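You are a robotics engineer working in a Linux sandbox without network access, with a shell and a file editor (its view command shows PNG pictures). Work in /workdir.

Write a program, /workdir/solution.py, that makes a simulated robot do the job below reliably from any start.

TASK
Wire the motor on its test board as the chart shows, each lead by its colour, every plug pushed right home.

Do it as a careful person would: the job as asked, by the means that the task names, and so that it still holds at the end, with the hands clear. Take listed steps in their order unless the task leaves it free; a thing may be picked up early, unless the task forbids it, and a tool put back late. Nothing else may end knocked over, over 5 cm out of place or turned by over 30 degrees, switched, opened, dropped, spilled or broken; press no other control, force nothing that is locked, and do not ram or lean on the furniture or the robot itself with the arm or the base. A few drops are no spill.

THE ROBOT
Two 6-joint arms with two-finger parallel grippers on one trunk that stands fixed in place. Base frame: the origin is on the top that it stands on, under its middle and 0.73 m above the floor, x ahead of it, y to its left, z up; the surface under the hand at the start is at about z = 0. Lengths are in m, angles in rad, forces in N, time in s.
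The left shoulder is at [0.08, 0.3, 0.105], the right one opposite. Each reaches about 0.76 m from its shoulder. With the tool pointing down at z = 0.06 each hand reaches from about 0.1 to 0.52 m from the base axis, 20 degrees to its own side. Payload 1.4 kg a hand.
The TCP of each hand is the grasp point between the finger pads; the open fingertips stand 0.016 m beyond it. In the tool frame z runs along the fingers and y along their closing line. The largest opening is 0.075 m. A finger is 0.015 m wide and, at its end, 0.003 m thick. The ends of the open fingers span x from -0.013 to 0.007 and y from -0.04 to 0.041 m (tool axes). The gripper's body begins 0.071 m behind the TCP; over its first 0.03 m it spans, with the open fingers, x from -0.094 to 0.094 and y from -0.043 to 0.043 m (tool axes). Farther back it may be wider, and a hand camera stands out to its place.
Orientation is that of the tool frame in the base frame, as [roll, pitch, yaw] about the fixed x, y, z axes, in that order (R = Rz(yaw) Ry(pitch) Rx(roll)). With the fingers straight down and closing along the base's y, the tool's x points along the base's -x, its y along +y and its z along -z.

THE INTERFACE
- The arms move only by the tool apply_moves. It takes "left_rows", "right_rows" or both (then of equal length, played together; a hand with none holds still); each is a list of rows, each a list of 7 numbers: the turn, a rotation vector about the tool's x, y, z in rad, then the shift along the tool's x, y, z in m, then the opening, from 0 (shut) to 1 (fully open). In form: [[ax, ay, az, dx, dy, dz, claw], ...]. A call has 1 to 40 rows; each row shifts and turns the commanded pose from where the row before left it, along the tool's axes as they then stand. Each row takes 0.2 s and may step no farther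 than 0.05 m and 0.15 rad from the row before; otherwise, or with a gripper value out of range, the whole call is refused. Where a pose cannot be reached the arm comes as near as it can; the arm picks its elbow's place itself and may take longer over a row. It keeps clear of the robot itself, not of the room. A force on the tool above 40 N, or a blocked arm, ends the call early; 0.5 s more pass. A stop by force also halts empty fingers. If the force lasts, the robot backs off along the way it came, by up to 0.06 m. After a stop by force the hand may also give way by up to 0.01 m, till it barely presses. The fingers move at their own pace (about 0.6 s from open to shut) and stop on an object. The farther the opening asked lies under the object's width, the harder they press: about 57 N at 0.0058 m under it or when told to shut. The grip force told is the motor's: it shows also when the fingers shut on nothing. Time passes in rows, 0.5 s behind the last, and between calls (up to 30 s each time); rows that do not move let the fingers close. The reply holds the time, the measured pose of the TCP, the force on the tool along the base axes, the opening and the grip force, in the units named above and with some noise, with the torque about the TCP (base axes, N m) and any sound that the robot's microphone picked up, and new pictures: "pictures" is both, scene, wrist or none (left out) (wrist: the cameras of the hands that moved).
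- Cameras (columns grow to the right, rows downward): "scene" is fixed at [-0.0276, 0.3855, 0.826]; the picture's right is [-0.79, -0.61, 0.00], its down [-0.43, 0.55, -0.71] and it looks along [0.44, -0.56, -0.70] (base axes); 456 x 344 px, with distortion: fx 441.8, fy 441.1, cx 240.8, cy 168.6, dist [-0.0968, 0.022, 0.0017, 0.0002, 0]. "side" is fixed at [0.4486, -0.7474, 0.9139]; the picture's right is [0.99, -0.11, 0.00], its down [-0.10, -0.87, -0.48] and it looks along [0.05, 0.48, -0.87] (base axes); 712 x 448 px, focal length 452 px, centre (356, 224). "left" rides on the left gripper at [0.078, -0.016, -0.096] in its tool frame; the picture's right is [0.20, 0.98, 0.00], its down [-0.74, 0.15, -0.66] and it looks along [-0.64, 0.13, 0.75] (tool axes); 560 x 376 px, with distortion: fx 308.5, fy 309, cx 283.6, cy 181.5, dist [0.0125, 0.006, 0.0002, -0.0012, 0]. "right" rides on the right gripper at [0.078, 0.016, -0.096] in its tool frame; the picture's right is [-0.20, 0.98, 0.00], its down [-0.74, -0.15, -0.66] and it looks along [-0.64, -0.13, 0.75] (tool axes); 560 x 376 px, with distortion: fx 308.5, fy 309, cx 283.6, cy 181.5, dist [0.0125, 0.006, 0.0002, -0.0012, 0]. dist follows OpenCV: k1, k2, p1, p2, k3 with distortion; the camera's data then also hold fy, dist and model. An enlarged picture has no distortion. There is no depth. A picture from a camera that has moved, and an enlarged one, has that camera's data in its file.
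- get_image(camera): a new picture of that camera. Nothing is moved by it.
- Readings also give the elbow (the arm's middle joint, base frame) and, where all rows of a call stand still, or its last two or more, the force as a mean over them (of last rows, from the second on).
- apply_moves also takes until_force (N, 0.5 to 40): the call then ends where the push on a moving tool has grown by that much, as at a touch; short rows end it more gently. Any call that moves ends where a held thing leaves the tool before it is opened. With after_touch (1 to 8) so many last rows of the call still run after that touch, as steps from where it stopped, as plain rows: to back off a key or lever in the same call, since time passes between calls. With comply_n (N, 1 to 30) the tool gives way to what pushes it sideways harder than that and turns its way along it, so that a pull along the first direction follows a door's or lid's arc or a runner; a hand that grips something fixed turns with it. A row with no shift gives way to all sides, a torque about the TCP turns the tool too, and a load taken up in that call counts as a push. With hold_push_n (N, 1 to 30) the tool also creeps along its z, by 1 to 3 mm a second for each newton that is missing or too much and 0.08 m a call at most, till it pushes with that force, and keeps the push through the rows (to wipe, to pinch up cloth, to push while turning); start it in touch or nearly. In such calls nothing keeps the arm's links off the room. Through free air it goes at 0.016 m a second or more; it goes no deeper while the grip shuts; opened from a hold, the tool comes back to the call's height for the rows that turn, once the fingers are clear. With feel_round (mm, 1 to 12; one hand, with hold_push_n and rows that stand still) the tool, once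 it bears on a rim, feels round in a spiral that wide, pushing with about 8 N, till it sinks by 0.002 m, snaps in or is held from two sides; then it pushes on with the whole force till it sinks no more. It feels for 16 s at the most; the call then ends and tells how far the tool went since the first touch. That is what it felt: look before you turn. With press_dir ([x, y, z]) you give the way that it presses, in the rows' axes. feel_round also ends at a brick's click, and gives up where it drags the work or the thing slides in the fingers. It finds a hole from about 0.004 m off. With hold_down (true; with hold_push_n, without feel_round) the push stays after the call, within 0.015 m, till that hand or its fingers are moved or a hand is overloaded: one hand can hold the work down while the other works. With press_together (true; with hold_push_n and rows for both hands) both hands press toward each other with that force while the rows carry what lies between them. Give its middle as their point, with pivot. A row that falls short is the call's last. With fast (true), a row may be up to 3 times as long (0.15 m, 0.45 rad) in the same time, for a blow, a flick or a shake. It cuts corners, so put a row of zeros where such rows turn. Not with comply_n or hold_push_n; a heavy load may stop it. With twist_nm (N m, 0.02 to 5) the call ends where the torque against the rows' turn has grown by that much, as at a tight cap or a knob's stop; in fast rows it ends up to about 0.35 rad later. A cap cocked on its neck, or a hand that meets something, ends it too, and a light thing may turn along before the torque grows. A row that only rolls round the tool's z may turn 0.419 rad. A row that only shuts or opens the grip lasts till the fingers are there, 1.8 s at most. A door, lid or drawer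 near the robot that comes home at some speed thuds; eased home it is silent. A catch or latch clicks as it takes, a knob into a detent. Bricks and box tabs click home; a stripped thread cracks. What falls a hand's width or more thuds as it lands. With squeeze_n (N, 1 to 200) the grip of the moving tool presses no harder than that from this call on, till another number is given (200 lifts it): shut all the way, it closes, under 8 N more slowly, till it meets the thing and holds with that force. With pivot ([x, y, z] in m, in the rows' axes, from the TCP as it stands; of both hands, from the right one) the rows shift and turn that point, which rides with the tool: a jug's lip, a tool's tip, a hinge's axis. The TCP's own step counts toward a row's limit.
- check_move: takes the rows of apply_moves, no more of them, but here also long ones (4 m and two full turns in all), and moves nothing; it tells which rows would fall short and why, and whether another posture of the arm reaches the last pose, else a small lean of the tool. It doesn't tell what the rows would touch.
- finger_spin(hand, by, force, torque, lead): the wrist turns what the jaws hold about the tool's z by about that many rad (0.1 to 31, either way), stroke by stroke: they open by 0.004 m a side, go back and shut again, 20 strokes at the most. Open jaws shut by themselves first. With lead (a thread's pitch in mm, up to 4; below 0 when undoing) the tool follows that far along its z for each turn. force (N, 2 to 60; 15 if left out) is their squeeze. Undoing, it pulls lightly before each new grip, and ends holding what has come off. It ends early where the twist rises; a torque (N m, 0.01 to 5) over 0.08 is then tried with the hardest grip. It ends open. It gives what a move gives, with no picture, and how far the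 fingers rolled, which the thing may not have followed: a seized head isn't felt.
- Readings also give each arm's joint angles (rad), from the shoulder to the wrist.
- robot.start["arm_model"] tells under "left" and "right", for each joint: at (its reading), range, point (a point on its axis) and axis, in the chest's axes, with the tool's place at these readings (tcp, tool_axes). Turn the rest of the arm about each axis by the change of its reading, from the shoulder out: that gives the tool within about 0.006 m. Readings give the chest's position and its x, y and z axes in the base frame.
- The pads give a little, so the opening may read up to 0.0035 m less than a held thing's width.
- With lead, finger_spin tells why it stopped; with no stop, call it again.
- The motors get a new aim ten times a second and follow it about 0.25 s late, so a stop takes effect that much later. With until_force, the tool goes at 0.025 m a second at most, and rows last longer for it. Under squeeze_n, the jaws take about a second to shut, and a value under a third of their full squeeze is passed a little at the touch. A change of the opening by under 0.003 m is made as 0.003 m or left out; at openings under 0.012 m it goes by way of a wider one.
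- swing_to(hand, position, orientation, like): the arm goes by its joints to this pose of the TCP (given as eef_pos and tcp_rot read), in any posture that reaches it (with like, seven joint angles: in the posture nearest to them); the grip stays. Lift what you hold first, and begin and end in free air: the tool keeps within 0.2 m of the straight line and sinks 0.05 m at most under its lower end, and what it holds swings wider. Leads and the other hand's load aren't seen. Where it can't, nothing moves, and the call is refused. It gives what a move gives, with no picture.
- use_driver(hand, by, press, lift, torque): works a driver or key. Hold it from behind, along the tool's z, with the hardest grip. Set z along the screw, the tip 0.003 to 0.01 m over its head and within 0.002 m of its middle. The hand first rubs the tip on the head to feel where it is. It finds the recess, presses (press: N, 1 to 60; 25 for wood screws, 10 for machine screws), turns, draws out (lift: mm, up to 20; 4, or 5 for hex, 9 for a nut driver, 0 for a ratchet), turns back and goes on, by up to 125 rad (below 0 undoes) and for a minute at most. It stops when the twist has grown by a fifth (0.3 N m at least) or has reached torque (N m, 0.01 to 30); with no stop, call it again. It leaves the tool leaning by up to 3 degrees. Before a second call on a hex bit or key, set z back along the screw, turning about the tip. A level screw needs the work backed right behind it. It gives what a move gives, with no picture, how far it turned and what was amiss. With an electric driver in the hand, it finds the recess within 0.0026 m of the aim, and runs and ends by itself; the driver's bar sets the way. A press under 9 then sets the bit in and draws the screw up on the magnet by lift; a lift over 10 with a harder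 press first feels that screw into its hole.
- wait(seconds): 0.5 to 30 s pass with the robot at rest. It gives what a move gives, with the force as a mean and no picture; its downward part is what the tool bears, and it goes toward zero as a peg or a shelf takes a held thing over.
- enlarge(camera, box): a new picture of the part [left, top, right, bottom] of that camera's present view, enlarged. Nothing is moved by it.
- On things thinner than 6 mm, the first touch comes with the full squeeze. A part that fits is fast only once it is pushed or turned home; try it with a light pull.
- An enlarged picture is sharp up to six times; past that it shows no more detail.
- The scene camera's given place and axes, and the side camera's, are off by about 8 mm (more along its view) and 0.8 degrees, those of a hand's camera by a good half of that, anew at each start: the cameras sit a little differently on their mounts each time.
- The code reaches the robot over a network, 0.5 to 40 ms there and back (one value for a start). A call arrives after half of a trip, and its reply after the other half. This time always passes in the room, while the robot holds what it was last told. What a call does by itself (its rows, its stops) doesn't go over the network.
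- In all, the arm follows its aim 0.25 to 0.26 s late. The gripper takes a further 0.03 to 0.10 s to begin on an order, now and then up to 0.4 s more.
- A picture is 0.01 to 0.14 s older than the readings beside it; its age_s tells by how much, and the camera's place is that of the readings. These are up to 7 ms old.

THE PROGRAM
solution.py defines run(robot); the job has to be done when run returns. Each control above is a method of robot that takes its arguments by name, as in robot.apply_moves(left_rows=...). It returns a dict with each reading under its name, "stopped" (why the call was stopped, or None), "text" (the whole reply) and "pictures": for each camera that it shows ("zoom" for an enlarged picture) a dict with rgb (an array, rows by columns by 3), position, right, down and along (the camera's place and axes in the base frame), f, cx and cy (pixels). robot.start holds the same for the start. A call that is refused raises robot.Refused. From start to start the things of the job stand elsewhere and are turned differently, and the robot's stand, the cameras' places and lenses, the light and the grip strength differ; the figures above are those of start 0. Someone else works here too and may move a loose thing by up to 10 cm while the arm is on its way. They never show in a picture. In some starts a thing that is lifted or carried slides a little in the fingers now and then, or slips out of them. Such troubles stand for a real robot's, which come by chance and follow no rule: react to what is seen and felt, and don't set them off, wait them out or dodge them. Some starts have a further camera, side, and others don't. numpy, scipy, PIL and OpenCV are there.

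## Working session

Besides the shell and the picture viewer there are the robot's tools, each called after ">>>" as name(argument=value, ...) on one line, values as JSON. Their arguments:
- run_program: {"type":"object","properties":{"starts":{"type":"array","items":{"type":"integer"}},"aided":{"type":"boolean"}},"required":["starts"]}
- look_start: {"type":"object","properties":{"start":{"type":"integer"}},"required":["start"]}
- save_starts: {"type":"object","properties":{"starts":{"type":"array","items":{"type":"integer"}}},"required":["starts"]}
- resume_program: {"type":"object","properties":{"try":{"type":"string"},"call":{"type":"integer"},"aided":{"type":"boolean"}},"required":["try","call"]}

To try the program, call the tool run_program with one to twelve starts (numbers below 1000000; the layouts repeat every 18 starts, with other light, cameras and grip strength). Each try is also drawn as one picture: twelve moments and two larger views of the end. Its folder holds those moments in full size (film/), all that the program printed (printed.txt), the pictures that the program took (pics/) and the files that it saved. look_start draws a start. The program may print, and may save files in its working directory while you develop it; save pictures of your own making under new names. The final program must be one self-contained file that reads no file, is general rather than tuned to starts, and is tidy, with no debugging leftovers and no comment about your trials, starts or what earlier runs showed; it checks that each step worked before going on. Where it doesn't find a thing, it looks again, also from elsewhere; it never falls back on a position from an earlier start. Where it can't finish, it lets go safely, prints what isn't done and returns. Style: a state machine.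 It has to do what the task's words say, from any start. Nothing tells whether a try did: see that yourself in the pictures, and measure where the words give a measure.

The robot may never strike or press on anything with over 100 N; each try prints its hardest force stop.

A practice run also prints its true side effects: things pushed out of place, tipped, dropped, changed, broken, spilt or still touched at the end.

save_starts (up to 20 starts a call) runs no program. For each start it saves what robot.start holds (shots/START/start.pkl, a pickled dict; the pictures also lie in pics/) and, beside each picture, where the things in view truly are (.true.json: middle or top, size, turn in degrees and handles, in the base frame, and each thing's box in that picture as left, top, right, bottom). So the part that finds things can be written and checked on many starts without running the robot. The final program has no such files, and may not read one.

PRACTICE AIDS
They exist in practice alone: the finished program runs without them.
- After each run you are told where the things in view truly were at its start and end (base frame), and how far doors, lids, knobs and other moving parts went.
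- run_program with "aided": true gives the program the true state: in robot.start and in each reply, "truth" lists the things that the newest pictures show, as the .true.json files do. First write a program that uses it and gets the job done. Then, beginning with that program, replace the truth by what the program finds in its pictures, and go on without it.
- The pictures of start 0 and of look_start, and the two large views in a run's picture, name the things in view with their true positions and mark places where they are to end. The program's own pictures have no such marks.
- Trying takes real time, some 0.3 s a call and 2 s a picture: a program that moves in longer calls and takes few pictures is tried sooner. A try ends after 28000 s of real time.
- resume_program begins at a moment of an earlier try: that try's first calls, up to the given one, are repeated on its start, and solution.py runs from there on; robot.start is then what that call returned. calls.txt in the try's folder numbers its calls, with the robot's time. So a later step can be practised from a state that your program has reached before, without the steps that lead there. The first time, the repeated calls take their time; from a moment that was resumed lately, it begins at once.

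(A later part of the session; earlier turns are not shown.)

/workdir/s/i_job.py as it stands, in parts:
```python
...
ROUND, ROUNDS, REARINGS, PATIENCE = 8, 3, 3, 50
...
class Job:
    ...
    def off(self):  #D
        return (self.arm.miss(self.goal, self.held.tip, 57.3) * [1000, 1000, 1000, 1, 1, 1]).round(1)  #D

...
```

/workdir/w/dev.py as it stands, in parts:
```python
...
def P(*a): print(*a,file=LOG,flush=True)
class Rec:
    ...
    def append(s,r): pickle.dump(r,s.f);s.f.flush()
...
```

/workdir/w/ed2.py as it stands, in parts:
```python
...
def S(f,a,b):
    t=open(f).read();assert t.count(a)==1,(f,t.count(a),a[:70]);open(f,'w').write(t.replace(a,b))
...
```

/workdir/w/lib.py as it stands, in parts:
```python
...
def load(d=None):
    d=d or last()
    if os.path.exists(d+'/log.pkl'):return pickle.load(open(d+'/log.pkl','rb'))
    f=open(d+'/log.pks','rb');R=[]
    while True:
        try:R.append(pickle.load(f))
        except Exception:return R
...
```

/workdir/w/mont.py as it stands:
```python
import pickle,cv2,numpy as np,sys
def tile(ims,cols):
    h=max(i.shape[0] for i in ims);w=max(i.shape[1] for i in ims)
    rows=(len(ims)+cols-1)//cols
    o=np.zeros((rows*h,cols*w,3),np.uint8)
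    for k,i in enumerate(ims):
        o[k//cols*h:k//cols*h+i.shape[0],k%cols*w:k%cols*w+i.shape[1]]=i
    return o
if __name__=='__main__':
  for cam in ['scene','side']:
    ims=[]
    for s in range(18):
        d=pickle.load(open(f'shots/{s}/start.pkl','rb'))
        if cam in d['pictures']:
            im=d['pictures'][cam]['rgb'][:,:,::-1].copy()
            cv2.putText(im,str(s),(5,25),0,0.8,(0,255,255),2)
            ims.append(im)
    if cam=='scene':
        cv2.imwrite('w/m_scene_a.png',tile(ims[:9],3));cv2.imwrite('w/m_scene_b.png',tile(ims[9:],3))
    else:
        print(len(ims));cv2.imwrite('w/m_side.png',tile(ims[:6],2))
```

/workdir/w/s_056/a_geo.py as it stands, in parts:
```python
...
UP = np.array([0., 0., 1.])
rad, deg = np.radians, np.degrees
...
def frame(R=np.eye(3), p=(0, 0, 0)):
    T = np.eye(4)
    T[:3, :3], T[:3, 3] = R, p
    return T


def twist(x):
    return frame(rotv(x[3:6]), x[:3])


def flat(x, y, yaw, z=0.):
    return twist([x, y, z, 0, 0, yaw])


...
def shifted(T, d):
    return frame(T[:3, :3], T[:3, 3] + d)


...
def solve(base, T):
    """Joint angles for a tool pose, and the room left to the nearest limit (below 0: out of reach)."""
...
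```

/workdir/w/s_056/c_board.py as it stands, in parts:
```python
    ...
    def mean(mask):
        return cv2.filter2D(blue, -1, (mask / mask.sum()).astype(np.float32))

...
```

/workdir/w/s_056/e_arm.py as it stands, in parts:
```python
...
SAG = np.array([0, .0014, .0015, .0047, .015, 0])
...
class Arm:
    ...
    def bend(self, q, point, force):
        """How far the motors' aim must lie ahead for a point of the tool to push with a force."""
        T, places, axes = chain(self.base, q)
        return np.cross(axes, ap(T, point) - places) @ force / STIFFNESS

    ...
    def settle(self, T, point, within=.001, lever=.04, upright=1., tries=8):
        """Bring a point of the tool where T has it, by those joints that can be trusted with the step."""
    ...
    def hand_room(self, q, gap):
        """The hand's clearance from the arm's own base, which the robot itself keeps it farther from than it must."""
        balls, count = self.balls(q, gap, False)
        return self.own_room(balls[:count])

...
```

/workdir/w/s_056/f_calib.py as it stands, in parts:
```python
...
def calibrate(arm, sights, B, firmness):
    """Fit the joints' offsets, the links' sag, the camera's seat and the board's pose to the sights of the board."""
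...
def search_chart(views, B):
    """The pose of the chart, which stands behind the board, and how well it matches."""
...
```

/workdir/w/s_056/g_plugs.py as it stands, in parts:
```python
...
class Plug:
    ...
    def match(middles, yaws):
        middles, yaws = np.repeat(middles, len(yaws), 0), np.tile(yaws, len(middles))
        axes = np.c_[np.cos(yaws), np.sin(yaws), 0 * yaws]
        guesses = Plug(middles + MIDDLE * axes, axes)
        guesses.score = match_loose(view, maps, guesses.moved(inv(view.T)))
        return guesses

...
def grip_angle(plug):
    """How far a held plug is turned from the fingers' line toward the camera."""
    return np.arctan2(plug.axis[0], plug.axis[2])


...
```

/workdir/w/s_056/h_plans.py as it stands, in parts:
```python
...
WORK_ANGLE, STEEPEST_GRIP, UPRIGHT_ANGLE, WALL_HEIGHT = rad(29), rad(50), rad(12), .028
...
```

```bash
cd /workdir/w && cat > t93.py <<'E'
exec(open('/workdir/w/lib.py').read())
import re
class FA(Arm):
    def __init__(s,hand):
        s.base=np.array([.06,.3 if hand=='left' else -.3,0]);s.load=np.zeros((0,4));s.mount=frame(p=(.078,-.016 if hand=='left' else .016,-.096))
out=[]
for d in sorted(glob.glob('/workdir/runs/05[346]_*')+glob.glob('/workdir/runs/06[1-9]_*')):
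    C,A=pickle.load(open(d+'/calls.pkl','rb'))
    L=open(d+'/log.txt').read().split('\n');st='';cur=None
    for i,l in enumerate(L):
        m=re.match(r'(\w+) (\w*) (\w*) call (\d+)',l)
        num=[float(x) for x in re.findall(r'-?\d+\.?\d*',l)]
        if l.startswith('  held'):held=num
        if l.startswith('  plugging'):pl=num;hand=l.split()[1]
        if m:
            cur=None
            if m.group(1)=='press':
                c=int(m.group(4));r=[x for x in C if x[0]<=c][-1][4];a=FA(hand)
                T=frame(Rot.from_euler('xyz',r[hand+'_tcp_rot']).as_matrix(),r[hand+'_eef_pos']);q=solve(a.base,T)[0]
                tip=np.array(held[:3])/1000
                cur=[d[-12:],m.group(3),c,round(held[3]),pl[-1],[round(a.hand_room(q+k*a.bend(q,tip,-28*UP),0)*1000) for k in (0,.5,1)],0,''];out.append(cur)
        if cur and 'meet the robot' in l:cur[6]+=1
        if cur and l.startswith('  press'):cur[7]=(re.findall(r'([\d.]+):\S*\*',l) or ['JAM'])[0]
for o in sorted(out,key=lambda o:o[5][2]):
    if o[5][2]<30 or o[6]:print(*o)
E
python3 t93.py
```

```text
/054_start44 E 774 36 10.0 [51, 16, -18] 0 14
/061_start49 Z2 1455 35 0.0 [44, 14, -16] 1 14
/061_start39 N 488 37 0.0 [59, 25, -9] 0 14
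054_start107 U2 1698 32 40.0 [19, 8, -4] 4 JAM
/053_start47 N 537 38 40.0 [24, 11, -3] 1 16.5
/053_start40 L 373 38 20.0 [54, 24, -2] 0 14
054_start107 U2 623 32 40.0 [23, 11, -2] 4 JAM
/053_start71 L 262 41 30.0 [34, 16, 0] 0 20
/053_start54 N 503 38 -10.0 [68, 33, 1] 0 14
056_start101 N 526 36 -40.0 [9, 3, 1] 6 JAM
056_start101 N 589 36 40.0 [29, 15, 1] 0 14
/053_start54 U1 161 32 0.0 [64, 33, 2] 0 14
054_start107 L 258 39 30.0 [36, 17, 2] 0 14
/054_start44 U2 428 37 30.0 [52, 27, 2] 0 JAM
/053_start71 U2 383 35 50.0 [22, 13, 3] 3 JAM
054_start107 U2 363 29 40.0 [22, 15, 3] 0 18
/054_start30 N 516 39 20.0 [62, 31, 3] 0 14
/053_start89 N 475 37 -50.0 [24, 14, 4] 0 18
/054_start38 U2 427 36 40.0 [32, 19, 4] 0 14
/054_start38 N 608 34 40.0 [30, 19, 4] 0 14
056_start125 L 281 41 30.0 [37, 19, 4] 0 20
/056_start56 U2 491 35 40.0 [31, 18, 4] 0 18
/061_start39 E 595 36 30.0 [53, 27, 4] 0 18
/061_start49 N 540 36 30.0 [42, 22, 4] 0 14
/061_start51 L 315 42 20.0 [69, 34, 4] 1 JAM
/053_start71 U2 441 36 -50.0 [23, 14, 5] 2 18
/054_start38 PE 1097 5 40.0 [15, 8, 5] 0 14
/056_start56 L 371 40 30.0 [42, 22, 5] 0 14
061_start119 L 307 37 30.0 [41, 22, 5] 0 14
061_start161 U2 451 32 -50.0 [24, 15, 5] 4 JAM
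054_start107 N 2090 29 -50.0 [25, 16, 6] 0 16.5
/056_start43 PE 924 32 -20.0 [60, 32, 6] 0 14
/056_start50 C2 1161 34 10.0 [69, 37, 6] 0 14
/056_start60 Z2 472 29 -40.0 [32, 20, 6] 0 14
/053_start71 N 543 35 -50.0 [27, 18, 7] 0 14
/054_start30 U1 158 36 10.0 [73, 39, 7] 0 14
/054_start38 Z2 1624 25 10.0 [40, 23, 7] 0 16.5
/054_start83 PE 1070 4 40.0 [18, 11, 7] 0 14
056_start101 U1 167 34 -40.0 [25, 14, 7] 0 14
056_start101 U2 424 32 50.0 [27, 17, 7] 0 14
/056_start33 N 565 41 30.0 [55, 30, 7] 0 14
/061_start37 N 617 39 40.0 [44, 26, 7] 0 20
/054_start30 U2 404 33 20.0 [56, 31, 8] 0 14
/054_start30 PE 818 21 10.0 [37, 22, 8] 0 14
/054_start42 Z2 420 33 50.0 [31, 20, 8] 0 16.5
056_start125 N 602 42 -50.0 [24, 16, 8] 0 16.5
056_start143 N 596 35 -50.0 [25, 17, 8] 0 16.5
061_start119 U1 180 36 -40.0 [26, 15, 8] 0 14
/053_start40 Z1 1052 39 20.0 [71, 38, 9] 0 14
/053_start47 L 275 39 30.0 [46, 26, 9] 0 14
/053_start47 PE 899 9 50.0 [16, 13, 9] 0 14
/053_start65 PE 991 9 50.0 [16, 13, 9] 0 16.5
/054_start19 PE 882 21 -70.0 [23, 16, 9] 0 16.5
/054_start44 L 309 42 30.0 [68, 37, 9] 0 14
/054_start83 U1 196 32 -40.0 [26, 16, 9] 0 18
/054_start83 L 358 43 -40.0 [35, 19, 9] 0 14
056_start125 U1 158 23 30.0 [30, 20, 9] 0 14
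056_start143 Z2 861 20 10.0 [32, 20, 9] 0 11.5
/056_start60 C1 336 49 40.0 [19, 11, 9] 0 16.5
/056_start60 C2 579 35 60.0 [20, 14, 9] 0 14
061_start161 U2 391 30 50.0 [27, 18, 9] 2 JAM
/061_start48 U1 147 31 0.0 [68, 38, 9] 0 14
/053_start40 U1 140 35 30.0 [52, 30, 10] 0 14
/053_start89 L 264 34 30.0 [39, 24, 10] 0 14
/053_start89 U2 378 32 50.0 [27, 19, 10] 0 18
054_start107 U2 743 31 -50.0 [30, 20, 10] 0 16.5
/054_start83 N 644 37 -50.0 [31, 21, 10] 0 14
056_start143 U2 380 32 50.0 [28, 19, 10] 0 14
061_start119 U2 421 31 50.0 [29, 20, 10] 0 16.5
061_start161 N 618 30 -50.0 [28, 20, 10] 0 14
/061_start48 N 468 34 20.0 [64, 36, 10] 0 14
/061_start49 PE 867 34 50.0 [35, 23, 10] 0 18
054_start100 Z2 1675 31 20.0 [60, 35, 11] 0 11.5
056_start101 L 299 40 -40.0 [35, 21, 11] 0 26
/056_start33 L 289 40 20.0 [71, 39, 11] 0 14
/056_start56 U1 193 30 30.0 [40, 25, 11] 0 14
061_start119 N 791 36 -50.0 [32, 22, 11] 0 14
061_start161 L 270 34 30.0 [39, 24, 11] 0 26
/061_start37 E 1133 33 30.0 [50, 30, 11] 0 18
/061_start49 L 317 35 20.0 [60, 34, 11] 0 16.5
/061_start49 U2 436 34 -40.0 [35, 21, 11] 0 16.5
/053_start65 N 615 34 -50.0 [31, 24, 12] 0 14
054_start107 U2 1888 21 30.0 [28, 20, 12] 0 14
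/054_start40 U2 416 35 -50.0 [41, 27, 12] 0 16.5
/056_start50 Z1 1025 32 20.0 [60, 35, 12] 0 14
/054_start30 L 283 38 0.0 [85, 48, 13] 0 14
/054_start42 C2 715 35 60.0 [22, 18, 13] 0 16.5
056_start125 U2 404 32 50.0 [29, 21, 13] 0 JAM
056_start143 PE 945 6 50.0 [14, 14, 13] 0 14
/056_start33 U1 191 35 20.0 [65, 37, 13] 0 14
/056_start33 U2 402 35 30.0 [54, 33, 13] 0 16.5
/056_start33 PE 898 31 40.0 [44, 29, 13] 0 14
/056_start56 N 636 34 -50.0 [36, 25, 13] 0 16.5
/061_start37 U2 427 38 50.0 [40, 27, 13] 0 14
/061_start39 U2 370 30 -20.0 [55, 33, 13] 0 14
/061_start51 N 730 37 30.0 [55, 33, 13] 0 14
/053_start89 PE 823 5 50.0 [16, 15, 14] 0 16.5
054_start100 L 407 30 30.0 [53, 33, 14] 0 14
/054_start40 U1 169 32 30.0 [56, 35, 14] 0 14
/056_start50 PE 789 28 -70.0 [28, 21, 14] 0 16.5
/056_start60 Z1 160 31 -30.0 [45, 29, 14] 0 16.5
/061_start39 PE 700 41 -30.0 [67, 40, 14] 0 16.5
/053_start40 U2 493 32 -50.0 [41, 30, 15] 0 16.5
/053_start47 C2 1205 36 10.0 [75, 45, 15] 0 14
/053_start65 L 399 35 -40.0 [39, 25, 15] 0 14
/053_start65 Z2 1390 27 20.0 [44, 29, 15] 0 14
/053_start71 PE 919 5 50.0 [18, 17, 15] 0 14
054_start107 PE 1166 5 50.0 [16, 15, 15] 0 16.5
/054_start19 U2 465 34 50.0 [43, 30, 15] 0 20
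056_start101 PE 961 7 -60.0 [19, 17, 15] 0 JAM
056_start118 PE 1112 -3 50.0 [29, 21, 15] 0 16.5
056_start125 PE 1017 5 50.0 [15, 15, 15] 0 14
/056_start43 N 663 36 -20.0 [85, 48, 15] 0 14
/056_start56 PE 1261 9 50.0 [22, 19, 15] 0 14
061_start161 PE 966 4 50.0 [18, 18, 15] 0 14
/061_start48 PE 743 35 30.0 [57, 35, 15] 0 14
054_start100 PE 1026 -3 50.0 [28, 21, 16] 0 JAM
/054_start40 PE 848 28 60.0 [33, 25, 16] 0 JAM
/056_start43 U2 439 34 -30.0 [67, 41, 16] 0 16.5
/056_start60 C1 270 40 -40.0 [49, 33, 16] 0 JAM
/056_start60 PE 1123 32 -10.0 [66, 40, 16] 0 14
061_start119 PE 1126 3 -60.0 [22, 18, 16] 0 14
061_start119 C2 1517 36 10.0 [75, 45, 16] 0 14
/061_start37 L 300 40 30.0 [65, 40, 16] 0 16.5
/061_start51 U2 481 34 30.0 [55, 34, 16] 0 14
/053_start64 PE 1063 -4 50.0 [28, 21, 17] 0 18
/053_start65 L 340 36 30.0 [50, 33, 17] 0 JAM
054_start100 PE 1081 -3 -70.0 [26, 22, 17] 0 18
054_start107 U1 143 36 40.0 [44, 33, 17] 0 23
/054_start38 L 311 32 30.0 [48, 32, 17] 0 16.5
/061_start45 L 255 35 10.0 [74, 45, 17] 0 14
/053_start47 N 481 33 -50.0 [36, 28, 18] 0 JAM
/053_start54 PE 849 40 -30.0 [67, 41, 18] 0 14
/053_start89 C2 1170 36 10.0 [79, 48, 18] 0 11.5
/054_start40 L 303 28 20.0 [61, 39, 18] 0 14
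/054_start83 PE 1007 4 -60.0 [24, 20, 18] 0 JAM
056_start101 PE 1016 7 50.0 [22, 20, 18] 0 16.5
/056_start43 C2 1262 34 -10.0 [87, 52, 18] 0 14
/056_start50 E 658 34 40.0 [46, 31, 18] 0 16.5
/061_start45 U2 382 27 20.0 [54, 35, 18] 0 14
/053_start40 PE 849 43 -60.0 [32, 26, 19] 0 20
054_start107 U2 689 31 60.0 [32, 26, 19] 0 JAM
/054_start44 U2 480 41 -40.0 [62, 37, 19] 0 14
056_start118 N 767 33 -60.0 [42, 31, 19] 0 18
/056_start43 E 818 36 40.0 [65, 40, 19] 0 14
061_start136 PE 1072 -6 50.0 [30, 23, 19] 0 16.5
/061_start39 U1 141 30 -10.0 [73, 46, 19] 0 14
056_start101 C2 1341 34 10.0 [77, 48, 20] 0 14
/056_start50 U2 358 33 60.0 [38, 30, 20] 0 18
061_start136 N 618 32 -60.0 [43, 32, 20] 0 14
/061_start37 PE 933 5 40.0 [32, 25, 20] 0 14
/053_start64 U2 423 35 60.0 [44, 33, 21] 0 23
/054_start19 L 350 38 30.0 [70, 45, 21] 0 14
/054_start19 E 750 38 40.0 [61, 42, 21] 0 16.5
/054_start40 C2 1267 32 10.0 [84, 52, 21] 0 11.5
/054_start83 C2 1410 35 10.0 [78, 49, 21] 0 14
061_start161 U2 511 33 60.0 [31, 26, 21] 1 26
/053_start47 U2 379 35 60.0 [32, 27, 22] 0 20
/053_start65 U2 509 32 60.0 [34, 28, 22] 0 14
/053_start65 C2 1304 34 10.0 [77, 49, 22] 0 14
/053_start71 U1 147 35 40.0 [46, 35, 22] 0 16.5
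/053_start82 U2 378 34 60.0 [45, 34, 22] 0 18
054_start100 N 657 30 -60.0 [44, 33, 22] 0 18
/054_start19 N 610 35 -50.0 [39, 32, 22] 0 20
/054_start40 PE 789 28 -70.0 [37, 30, 22] 0 JAM
/054_start42 Z1 156 27 -30.0 [49, 35, 22] 0 14
/054_start44 PE 915 36 60.0 [42, 32, 22] 0 20
056_start125 U2 465 30 60.0 [34, 28, 22] 0 16.5
056_start143 U1 165 33 40.0 [46, 35, 22] 0 14
/056_start50 U1 136 37 40.0 [55, 38, 22] 0 14
061_start136 U1 170 36 40.0 [62, 43, 22] 0 16.5
/061_start45 PE 770 33 40.0 [57, 41, 22] 0 16.5
/061_start51 PE 1059 33 50.0 [47, 35, 22] 0 14
/053_start54 E 751 29 30.0 [64, 43, 23] 0 14
/053_start64 N 578 30 -60.0 [45, 34, 23] 0 16.5
/053_start71 C2 1280 35 10.0 [80, 51, 23] 0 14
054_start100 U2 519 25 60.0 [48, 36, 23] 0 16.5
/054_start83 U2 469 34 60.0 [34, 29, 23] 0 23
056_start118 U2 498 33 60.0 [46, 35, 23] 0 JAM
/056_start43 Z1 1143 28 10.0 [82, 52, 23] 0 14
/061_start49 U1 184 38 30.0 [68, 45, 23] 0 20
/053_start40 E 718 33 40.0 [63, 45, 24] 0 14
/053_start47 U1 165 36 40.0 [52, 40, 24] 0 14
/053_start82 U1 160 36 40.0 [63, 44, 24] 0 16.5
/053_start89 U1 149 34 40.0 [46, 36, 24] 0 11.5
/054_start44 N 589 34 40.0 [60, 41, 24] 0 14
/061_start51 U1 177 30 20.0 [68, 45, 24] 0 14
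054_start107 N 1071 20 -50.0 [30, 27, 25] 0 14
/054_start40 E 640 33 40.0 [61, 44, 25] 0 18
/054_start40 PE 904 29 -70.0 [39, 32, 25] 0 18
/054_start42 U1 910 30 -20.0 [63, 43, 25] 0 14
056_start118 U2 382 31 60.0 [48, 37, 25] 0 JAM
/061_start37 N 561 36 -50.0 [38, 30, 25] 0 JAM
/053_start54 U2 375 34 -30.0 [71, 47, 26] 0 14
/053_start82 L 264 38 40.0 [69, 48, 26] 0 14
061_start136 U2 398 27 60.0 [49, 38, 26] 0 18
/061_start37 E 775 37 40.0 [66, 47, 26] 0 14
/061_start48 U2 369 38 30.0 [76, 49, 26] 0 14
/061_start51 L 365 42 -40.0 [75, 49, 26] 0 14
/054_start40 Z2 1382 23 20.0 [60, 43, 27] 0 16.5
/054_start42 E 1388 34 -40.0 [51, 39, 27] 0 18
056_start118 L 275 38 40.0 [68, 48, 27] 0 16.5
/056_start50 L 243 36 -40.0 [66, 45, 27] 0 16.5
061_start161 U1 147 33 40.0 [49, 39, 27] 0 16.5
/061_start45 U1 142 35 20.0 [80, 52, 27] 0 11.5
054_start107 C2 1473 33 10.0 [81, 54, 28] 0 14
056_start118 U1 171 33 40.0 [64, 46, 28] 0 14
/056_start43 U1 193 30 -20.0 [86, 56, 28] 0 14
/056_start60 U2 1010 30 -30.0 [58, 43, 28] 0 14
061_start136 L 294 36 40.0 [69, 49, 28] 0 14
054_start107 E 938 34 40.0 [48, 38, 29] 0 18
/054_start19 U1 171 37 40.0 [69, 50, 29] 0 JAM
/054_start44 U1 174 32 30.0 [77, 52, 29] 0 16.5
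056_start143 L 274 40 40.0 [55, 42, 29] 0 14
/061_start45 N 487 35 30.0 [73, 51, 29] 0 16.5
```

```bash
cd /workdir && cp -r s w/s_061 && cd w && cat > e.py <<'E'
from ed2 import *
F='../s/f_calib.py'
S(J,"ROUND, ROUNDS, REARINGS, PATIENCE = 8, 3, 3, 50","ROUND, ROUNDS, PATIENCE = 8, 3, 50")
S(J,"""        self.plug, self.upright, self.landed, self.failed = plug, False, None, []
        self.rearings, self.misses = REARINGS * (grasp.square and grasp.way > 0 and arm is self.worker), 0
""","""        self.plug, self.upright, self.landed, self.failed, self.misses = plug, False, None, [], 0
""")
S(J,"""> .01][:self.anchor is None]
        return self.rear
""","""> .01][:self.anchor is None]
        return self.rear if grasp.square and grasp.way > 0 and arm is self.worker else self.lay
""")
S(J,"""        if not self.rearings:
            return self.lay
""","")
S(J,"""        self.rearings -= 1
        self.upright = grip_angle(self.held) < (rad(40) if self.rearings > 1 else STEEPEST_GRIP)
        if not self.upright:
            return self.rear
""","""        self.upright = True
""")
S(J,"""            if angle > STEEPEST_GRIP:
                return self.rear
""","""            if angle > STEEPEST_GRIP:
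                return self.lay
""")
S(J,"            return self.rear if grip_angle(self.held) > grip_angle(hold) else self.lay\n","            return self.lay\n")
S(J,"self.held_views, self.upright, self.rearings, self.misses = [], True, 0, 0","self.held_views, self.upright, self.misses = [], True, 0")
S(J,"""        miss = arm.settle(shifted(self.goal, .0025 * self.up), self.held.tip, .0008, upright=.3)
        P('  aimed', round(miss * 1000, 1), self.off())  #D
""","""        arm.settle(shifted(self.goal, .0025 * self.up), self.held.tip, .0008, upright=.3)
        P('  aimed', self.off())  #D
""")
S(J,"self.B, misfit, tips = calibrate(arm, sights, start,","self.B = calibrate(arm, sights, start,")
S(J,"len(views), round(misfit, 2), tips, deg(arm.offset)","len(views), 0, 0, deg(arm.offset)")
S(F,"""    return B @ flat(*x[18:]), np.sqrt(np.mean(misses(x)[:6 * len(sights)] ** 2)), tips is not None
""","""    adopt(x)
    return B @ flat(*x[18:])
""")
S(F,"""    def misses(x):
        arm.offset, arm.sag, arm.mount = x[:6], SAG + x[6:12], arm.given_mount @ twist(x[12:18])
""","""    def adopt(x):
        arm.offset, arm.sag, arm.mount = x[:6], SAG + x[6:12], arm.given_mount @ twist(x[12:18])

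    def misses(x):
        adopt(x)
""")
S(J,"            score, self.C = search_chart(self.views + views, self.B)\n","            self.C = search_chart(self.views + views, self.B)\n")
S(J,"self.C, views = search_chart(self.views, self.B)[1], []","self.C, views = search_chart(self.views, self.B), []")
S(J,"P('chart', round(score, 2), ","P('chart', 0, ")
S(F,"    return score.max(), B @ flat(*best)","    return B @ flat(*best)")
S(F,"The pose of the chart, which stands behind the board, and how well it matches.","The pose of the chart, which stands behind the board.")
E
python3 e.py && cd .. && grep -n "" s/*.py | grep -v '#D$' | awk -F: '{l=$0; sub(/^[^:]*:[0-9]*:/,"",l); if(length(l)>130) print}' | sed 's/^s\///' 
```

```text
c_board.py:14:    return (P[..., 0] > box[0] - margin) & (P[..., 0] < box[1] + margin) & (P[..., 1] > box[2] - margin) & (P[..., 1] < box[3] + margin)
c_board.py:30:        masks = blocks / blocks.sum() - rim / rim.sum(), .4 * box / box.sum(), .6 * plate / plate.sum() - .6 * blocks / blocks.sum()
d_room.py:27:    return [solid(B, PLATE, .018), solid(B, MAINS, .047), solid(B, (-.048, .06, .03, .11), .097), solid(B, (-.072, -.04, .065, .075), .062),
e_arm.py:37:    low, high = np.maximum(np.minimum(*ends) - .6, [*Q_LOW[:2], ELBOW_STRAIGHT, *Q_LOW[3:]]), np.minimum(np.maximum(*ends) + .6, Q_HIGH)
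e_arm.py:108:        return ap(self.T, [(x, side * (self.span / 2 + FINGERTIP[1]), FINGERTIP[2]) for x in (-.008, .004) for side in (-1, 1)])[:, 2].min()
e_arm.py:124:            view = View(self.robot.enlarge(camera=self.hand, box=np.r_[middle - half, middle + half].astype(int).tolist())['pictures']['zoom'])
e_arm.py:137:        """Make the commanded pose the one that the arm has now or, where that is refused, one a little way toward an easy posture."""
e_arm.py:142:                self.note(self.robot.swing_to(hand=self.hand, position=T[:3, 3].tolist(), orientation=Rot.from_matrix(T[:3, :3]).as_euler('xyz').tolist()))
e_arm.py:157:                excess = max(np.linalg.norm(steps[:, :3], axis=1).max() / .12, np.linalg.norm(steps[:, 3:6], axis=1).max() / .035) / pace
e_arm.py:224:        kept = min((.045 if force[2] > 0 else .11) / np.linalg.norm((self.pose(self.read + ahead) - self.pose(self.read))[:3, 3]), 1)
e_arm.py:277:        return (np.hypot(np.maximum(np.hypot(P[:, 0], P[:, 1]) - BASE_RADIUS, 0), np.maximum(P[:, 2] - BASE_TOP, 0)) - balls[:, 3]).min()
e_arm.py:322:            for way in sorted((np.array([ends[0], *a, *middle, *b, goal]) for a in first for b in last for middle in ([], folded)), key=length):
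f_calib.py:28:    spread = np.r_[.02, .01, .013, .045, .035, .045, .0003, .0005, .0005, .002, .005, .001, [.004] * 3, [.009] * 3, firmness, firmness, 3 * firmness]
g_plugs.py:5:PROFILE = np.array([(0, 1), (2.5, 1.9), (16.8, 1.9), (16.8, 5.5), (17.3, 6), (44.7, 6), (46.8, 4.5), (46.8, 3.8), (54.8, 2.6)]) / 1000
g_plugs.py:15:LOOSE_PATTERN = [(FILLED, spots([20, 24, 28, 32, 36, 40, 43], [-4, 0, 4]), 1.), (OWN, spots([50, 53, 57, 61], [0]), .4), (GOLD, spots([3, 6, 9], [0]), .4)]
g_plugs.py:19:HELD_PATTERN = [(OWN, spots([20, 23, 26, 32], [-4.5, 0, 4.5]), 1.), (GOLD, spots([-3, -6], [0]), -.7), (GOLD, spots([2, 5, 8], [0]), .3),
g_plugs.py:20:                (OWN, spots([17.5], [-3, 3], 4), .4), (OWN, spots([15], [-4, 4], 4.5), -.5), (OWN, spots([20, 23, 26], [-7.5, 7.5]), -.5)]
g_plugs.py:37:    """Points of plugs seen from the origin. A mark is: back from the tip, across the view, toward the camera, toward the tip's outline."""
g_plugs.py:50:        pairs += [[(*(a + (t + dt) * (b - a)) * [1, side], 0, 0) for dt in (0, .02)] for t in np.linspace(.12, .85, count) for side in (-1, 1)]
g_plugs.py:61:    return [own, own if colour == 'white' else cv2.morphologyEx(own, cv2.MORPH_CLOSE, cv2.getStructuringElement(cv2.MORPH_ELLIPSE, (7, 7))), gold]
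g_plugs.py:73:    own, left, right, past_left, past_right = (match_plugs(view, maps, guesses, pattern) for pattern in (LOOSE_PATTERN, *FLANKS, *PAST_A_TWIN))
g_plugs.py:87:    girth = depth[rows, columns] / view.f[0] * eye[2] / np.maximum(-rays[:, 2], 1e-3) * (rays @ view.T[:3, 2]) ** 1.5 / BODY_RADIUS
g_plugs.py:128:    slopes = [np.nan_to_num(np.linalg.norm(np.gradient(view.sample(uv[:, None] + normal[:, None] * offsets[:, None], image), axis=1), axis=2))
g_plugs.py:131:    shared = np.sqrt(np.minimum(slopes, .3)).mean(0) * (1 - .4 * (offsets / reach) ** 2) * (slope == ndi.maximum_filter1d(slope, 5, axis=1))
g_plugs.py:180:        plug = fit_plug(view, [image], Plug(middle - nearer * ray + MIDDLE * axis, axis).moved(inv(view.T)), plug_edges(), penalty)
g_plugs.py:183:    return max((plug for plug in fits if np.linalg.norm(plug.at(MIDDLE) - middle) < .025), key=lambda plug: plug.score, default=None)
g_plugs.py:214:    ahead, y, off = np.reshape(np.meshgrid(np.arange(.024, .05, .001), np.linspace(-.002, .002, 7), np.linspace(-.004, .004, 3)), (3, -1, 1))
g_plugs.py:224:        guesses = Plug(GRIP_POINT + ahead * axis + y * [0, 1, 0] + off * np.cross([0, 1, 0], axis), axis + 0 * y).moved(inv(mount))
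h_plans.py:46:        far, askew = np.linalg.norm(lines, axis=1) / self.distance - 1, np.arccos(np.clip(unit(lines) @ self.normal, -1, 1)) - self.angle
h_plans.py:59:            T = camera_pose(arm, target, bearing(arm.base - target) + rng.uniform(-2, 2), rng.uniform(-.7, .9), self.distance * rng.uniform(.7, 1.5))
h_plans.py:100:            alike = sum(np.linalg.norm(D[:3, 3]) < .02 and np.linalg.norm(logr(D[:3, :3])) < rad(20) for D in (inv(T) @ F for F in failed))
h_plans.py:125:        return [self.pose(lean, self.tilt) for lean in (self.lean, min(self.lean, rad(35)))] + [self.pose(UPRIGHT_ANGLE, self.last_tilt)]
h_plans.py:134:    """The best place on a block's outer wall for rearing the held plug to a grip `angle`, in reach of the lead's `anchor`; or None."""
h_plans.py:148:            cost += 1.5 * max(ap(inv(B) @ poses[-1], CAMERA_STALK[0])[1], -.085) + 3 * max(.24 - np.linalg.norm((poses[0][:3, 3] - arm.base)[:2]), 0)
i_job.py:21:        self.fixtures = [post(twist([.02, 0, 0, 0, -slant, 0]), (0, 0), .032, 1.) for slant in rad([0, 14, 28])] + [post(np.eye(4), (.02, 0), .05, .03)]
i_job.py:22:        self.fixtures += [cube(picture['position'], .07) for name, picture in robot.start['pictures'].items() if name in ('scene', 'side')]
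i_job.py:42:        """All that the moving arm must keep clear of, with the cables up to a height; or the `arm`, once the other has made way."""
i_job.py:46:        return np.array([*self.fixtures, post(np.eye(4), other.base, BASE_RADIUS, BASE_TOP), *board_solids(self.B), *chart, *limbs,
i_job.py:67:        """The leads in their turn: those at the far end last, and at each end the back row first, where no loop is in the way yet."""
i_job.py:78:            return (costs[0] + np.minimum(costs[1:], 5 * len(names)).sum()) / 4 + 3 * abs(angle - WORK_ANGLE) + 6 * (arm is not self.worker)
i_job.py:96:        """Carry a plug over the fast end of its lead in a wide arc, so that the cable is drawn out of the board's gaps and lifted."""
i_job.py:105:            q = next((q for q in stops if q is not None and np.linalg.norm(arm.pose(q)[:3, 3] - self.anchor) < LEAD_REACH - .008 * (t == 0)), None)
i_job.py:110:        """Come to a socket near the arm's base from the motor's side, so that the lead's loop falls that way and not on the base."""
i_job.py:143:        """Draw the arm in and turn it to its own side; less far if that is toward the walls of the corner that the table stands in."""
i_job.py:146:        places = np.array([(.6, -.55, .35, 1., 0, 0), (.3, -.7, .35, 1.2, 0, 0), (.15, -.85, .35, 1.25, 0, 0)]) * [np.sign(arm.base[1]), 1, 1, 1, 1, 1]
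i_job.py:213:            seen[colour] = [plug for plug in find_loose(view, colour, supports, screens) if plug.score > 1.2][:count] if count else []
i_job.py:221:        """Find the plug that is to be picked again, now from close by and `within` a distance of its place; None if it is not seen."""
i_job.py:294:            self.face(Sight(ap(face, grid(-.18, .19, .08, .25, .04, .01).reshape(-1, 3)), board_solids(self.B), .36, 0, face[:3, 2]))
i_job.py:326:        self.anchor = next((self.hole(name) + .04 * UP for name in self.seated if self.seated[name] == colour and name != socket), None)
i_job.py:418:        """Grip the lying plug. A finger is aimed between it and a close neighbour, and pushes that aside if it comes down on it."""
i_job.py:444:        self.loose[self.colour] = [other for other in self.loose[self.colour] if np.linalg.norm(other.tip - plug.tip) > .01][:self.anchor is None]
i_job.py:452:        """Where to set a hanging plug down, so that it trails to a free place in good reach, and to a new one if it has had to be redone."""
i_job.py:457:        cost = np.maximum(np.linalg.norm(spots - base, axis=1) - .48, 0) + 3 * np.maximum(.24 - np.linalg.norm(ends - base, axis=1), 0)
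i_job.py:459:        cost += .04 * (lines * unit(ends - base)).sum(1) + sum(.15 * np.exp(-(np.linalg.norm(ends - old, axis=1) / .05) ** 2) for old in self.paid_out[self.colour])
i_job.py:463:        """Lift the lead till it hangs free of the others, and pay it out on the bare table at the end of the board where it is to land."""
i_job.py:485:        return all(q is not None and arm.room(q, solids, OPEN_TO_LOOK, -.02, False) > .008 and arm.hand_room(q, OPEN_TO_LOOK) > BASE_BERTH for q in way)
i_job.py:495:            cost += np.interp(np.linalg.norm(at - self.worker.base), [.15, .27, .38, .6], [.3, 0, 0, .3]) + .3 * np.linalg.norm(at - arm.T[:3, 3])
i_job.py:500:                plug, bent = Plug(at + MIDDLE * axis, axis), 0 if self.anchor is None else abs(wrap(bearing(axis) - bearing(at - self.anchor)))
i_job.py:505:                T = shifted(Grasp(way, 0, 0, tilt).pose(plug), (.002 + abs(np.sin(pitch)) * (GRIP_BACK if way * pitch < 0 else .018)) * UP)
i_job.py:707:        """Look the plugs over once more, since a dragged cable may have lifted one. One that is never seen well is pressed again."""
i_job.py:726:        """Take hold of the plug that stands in the socket, so far `back` from its tip and in a way that suits the `later` sockets too."""
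i_job.py:758:        """Free the spare socket. Rather than pass the lead's other plug, which would twist a loop toward the arm's base, move that on first."""
i_job.py:760:        if other in self.seated and self.cramped(name) and (self.hole(other) - self.hole(name)) @ (self.hole(other) - self.hole(self.socket)) < 0:
```

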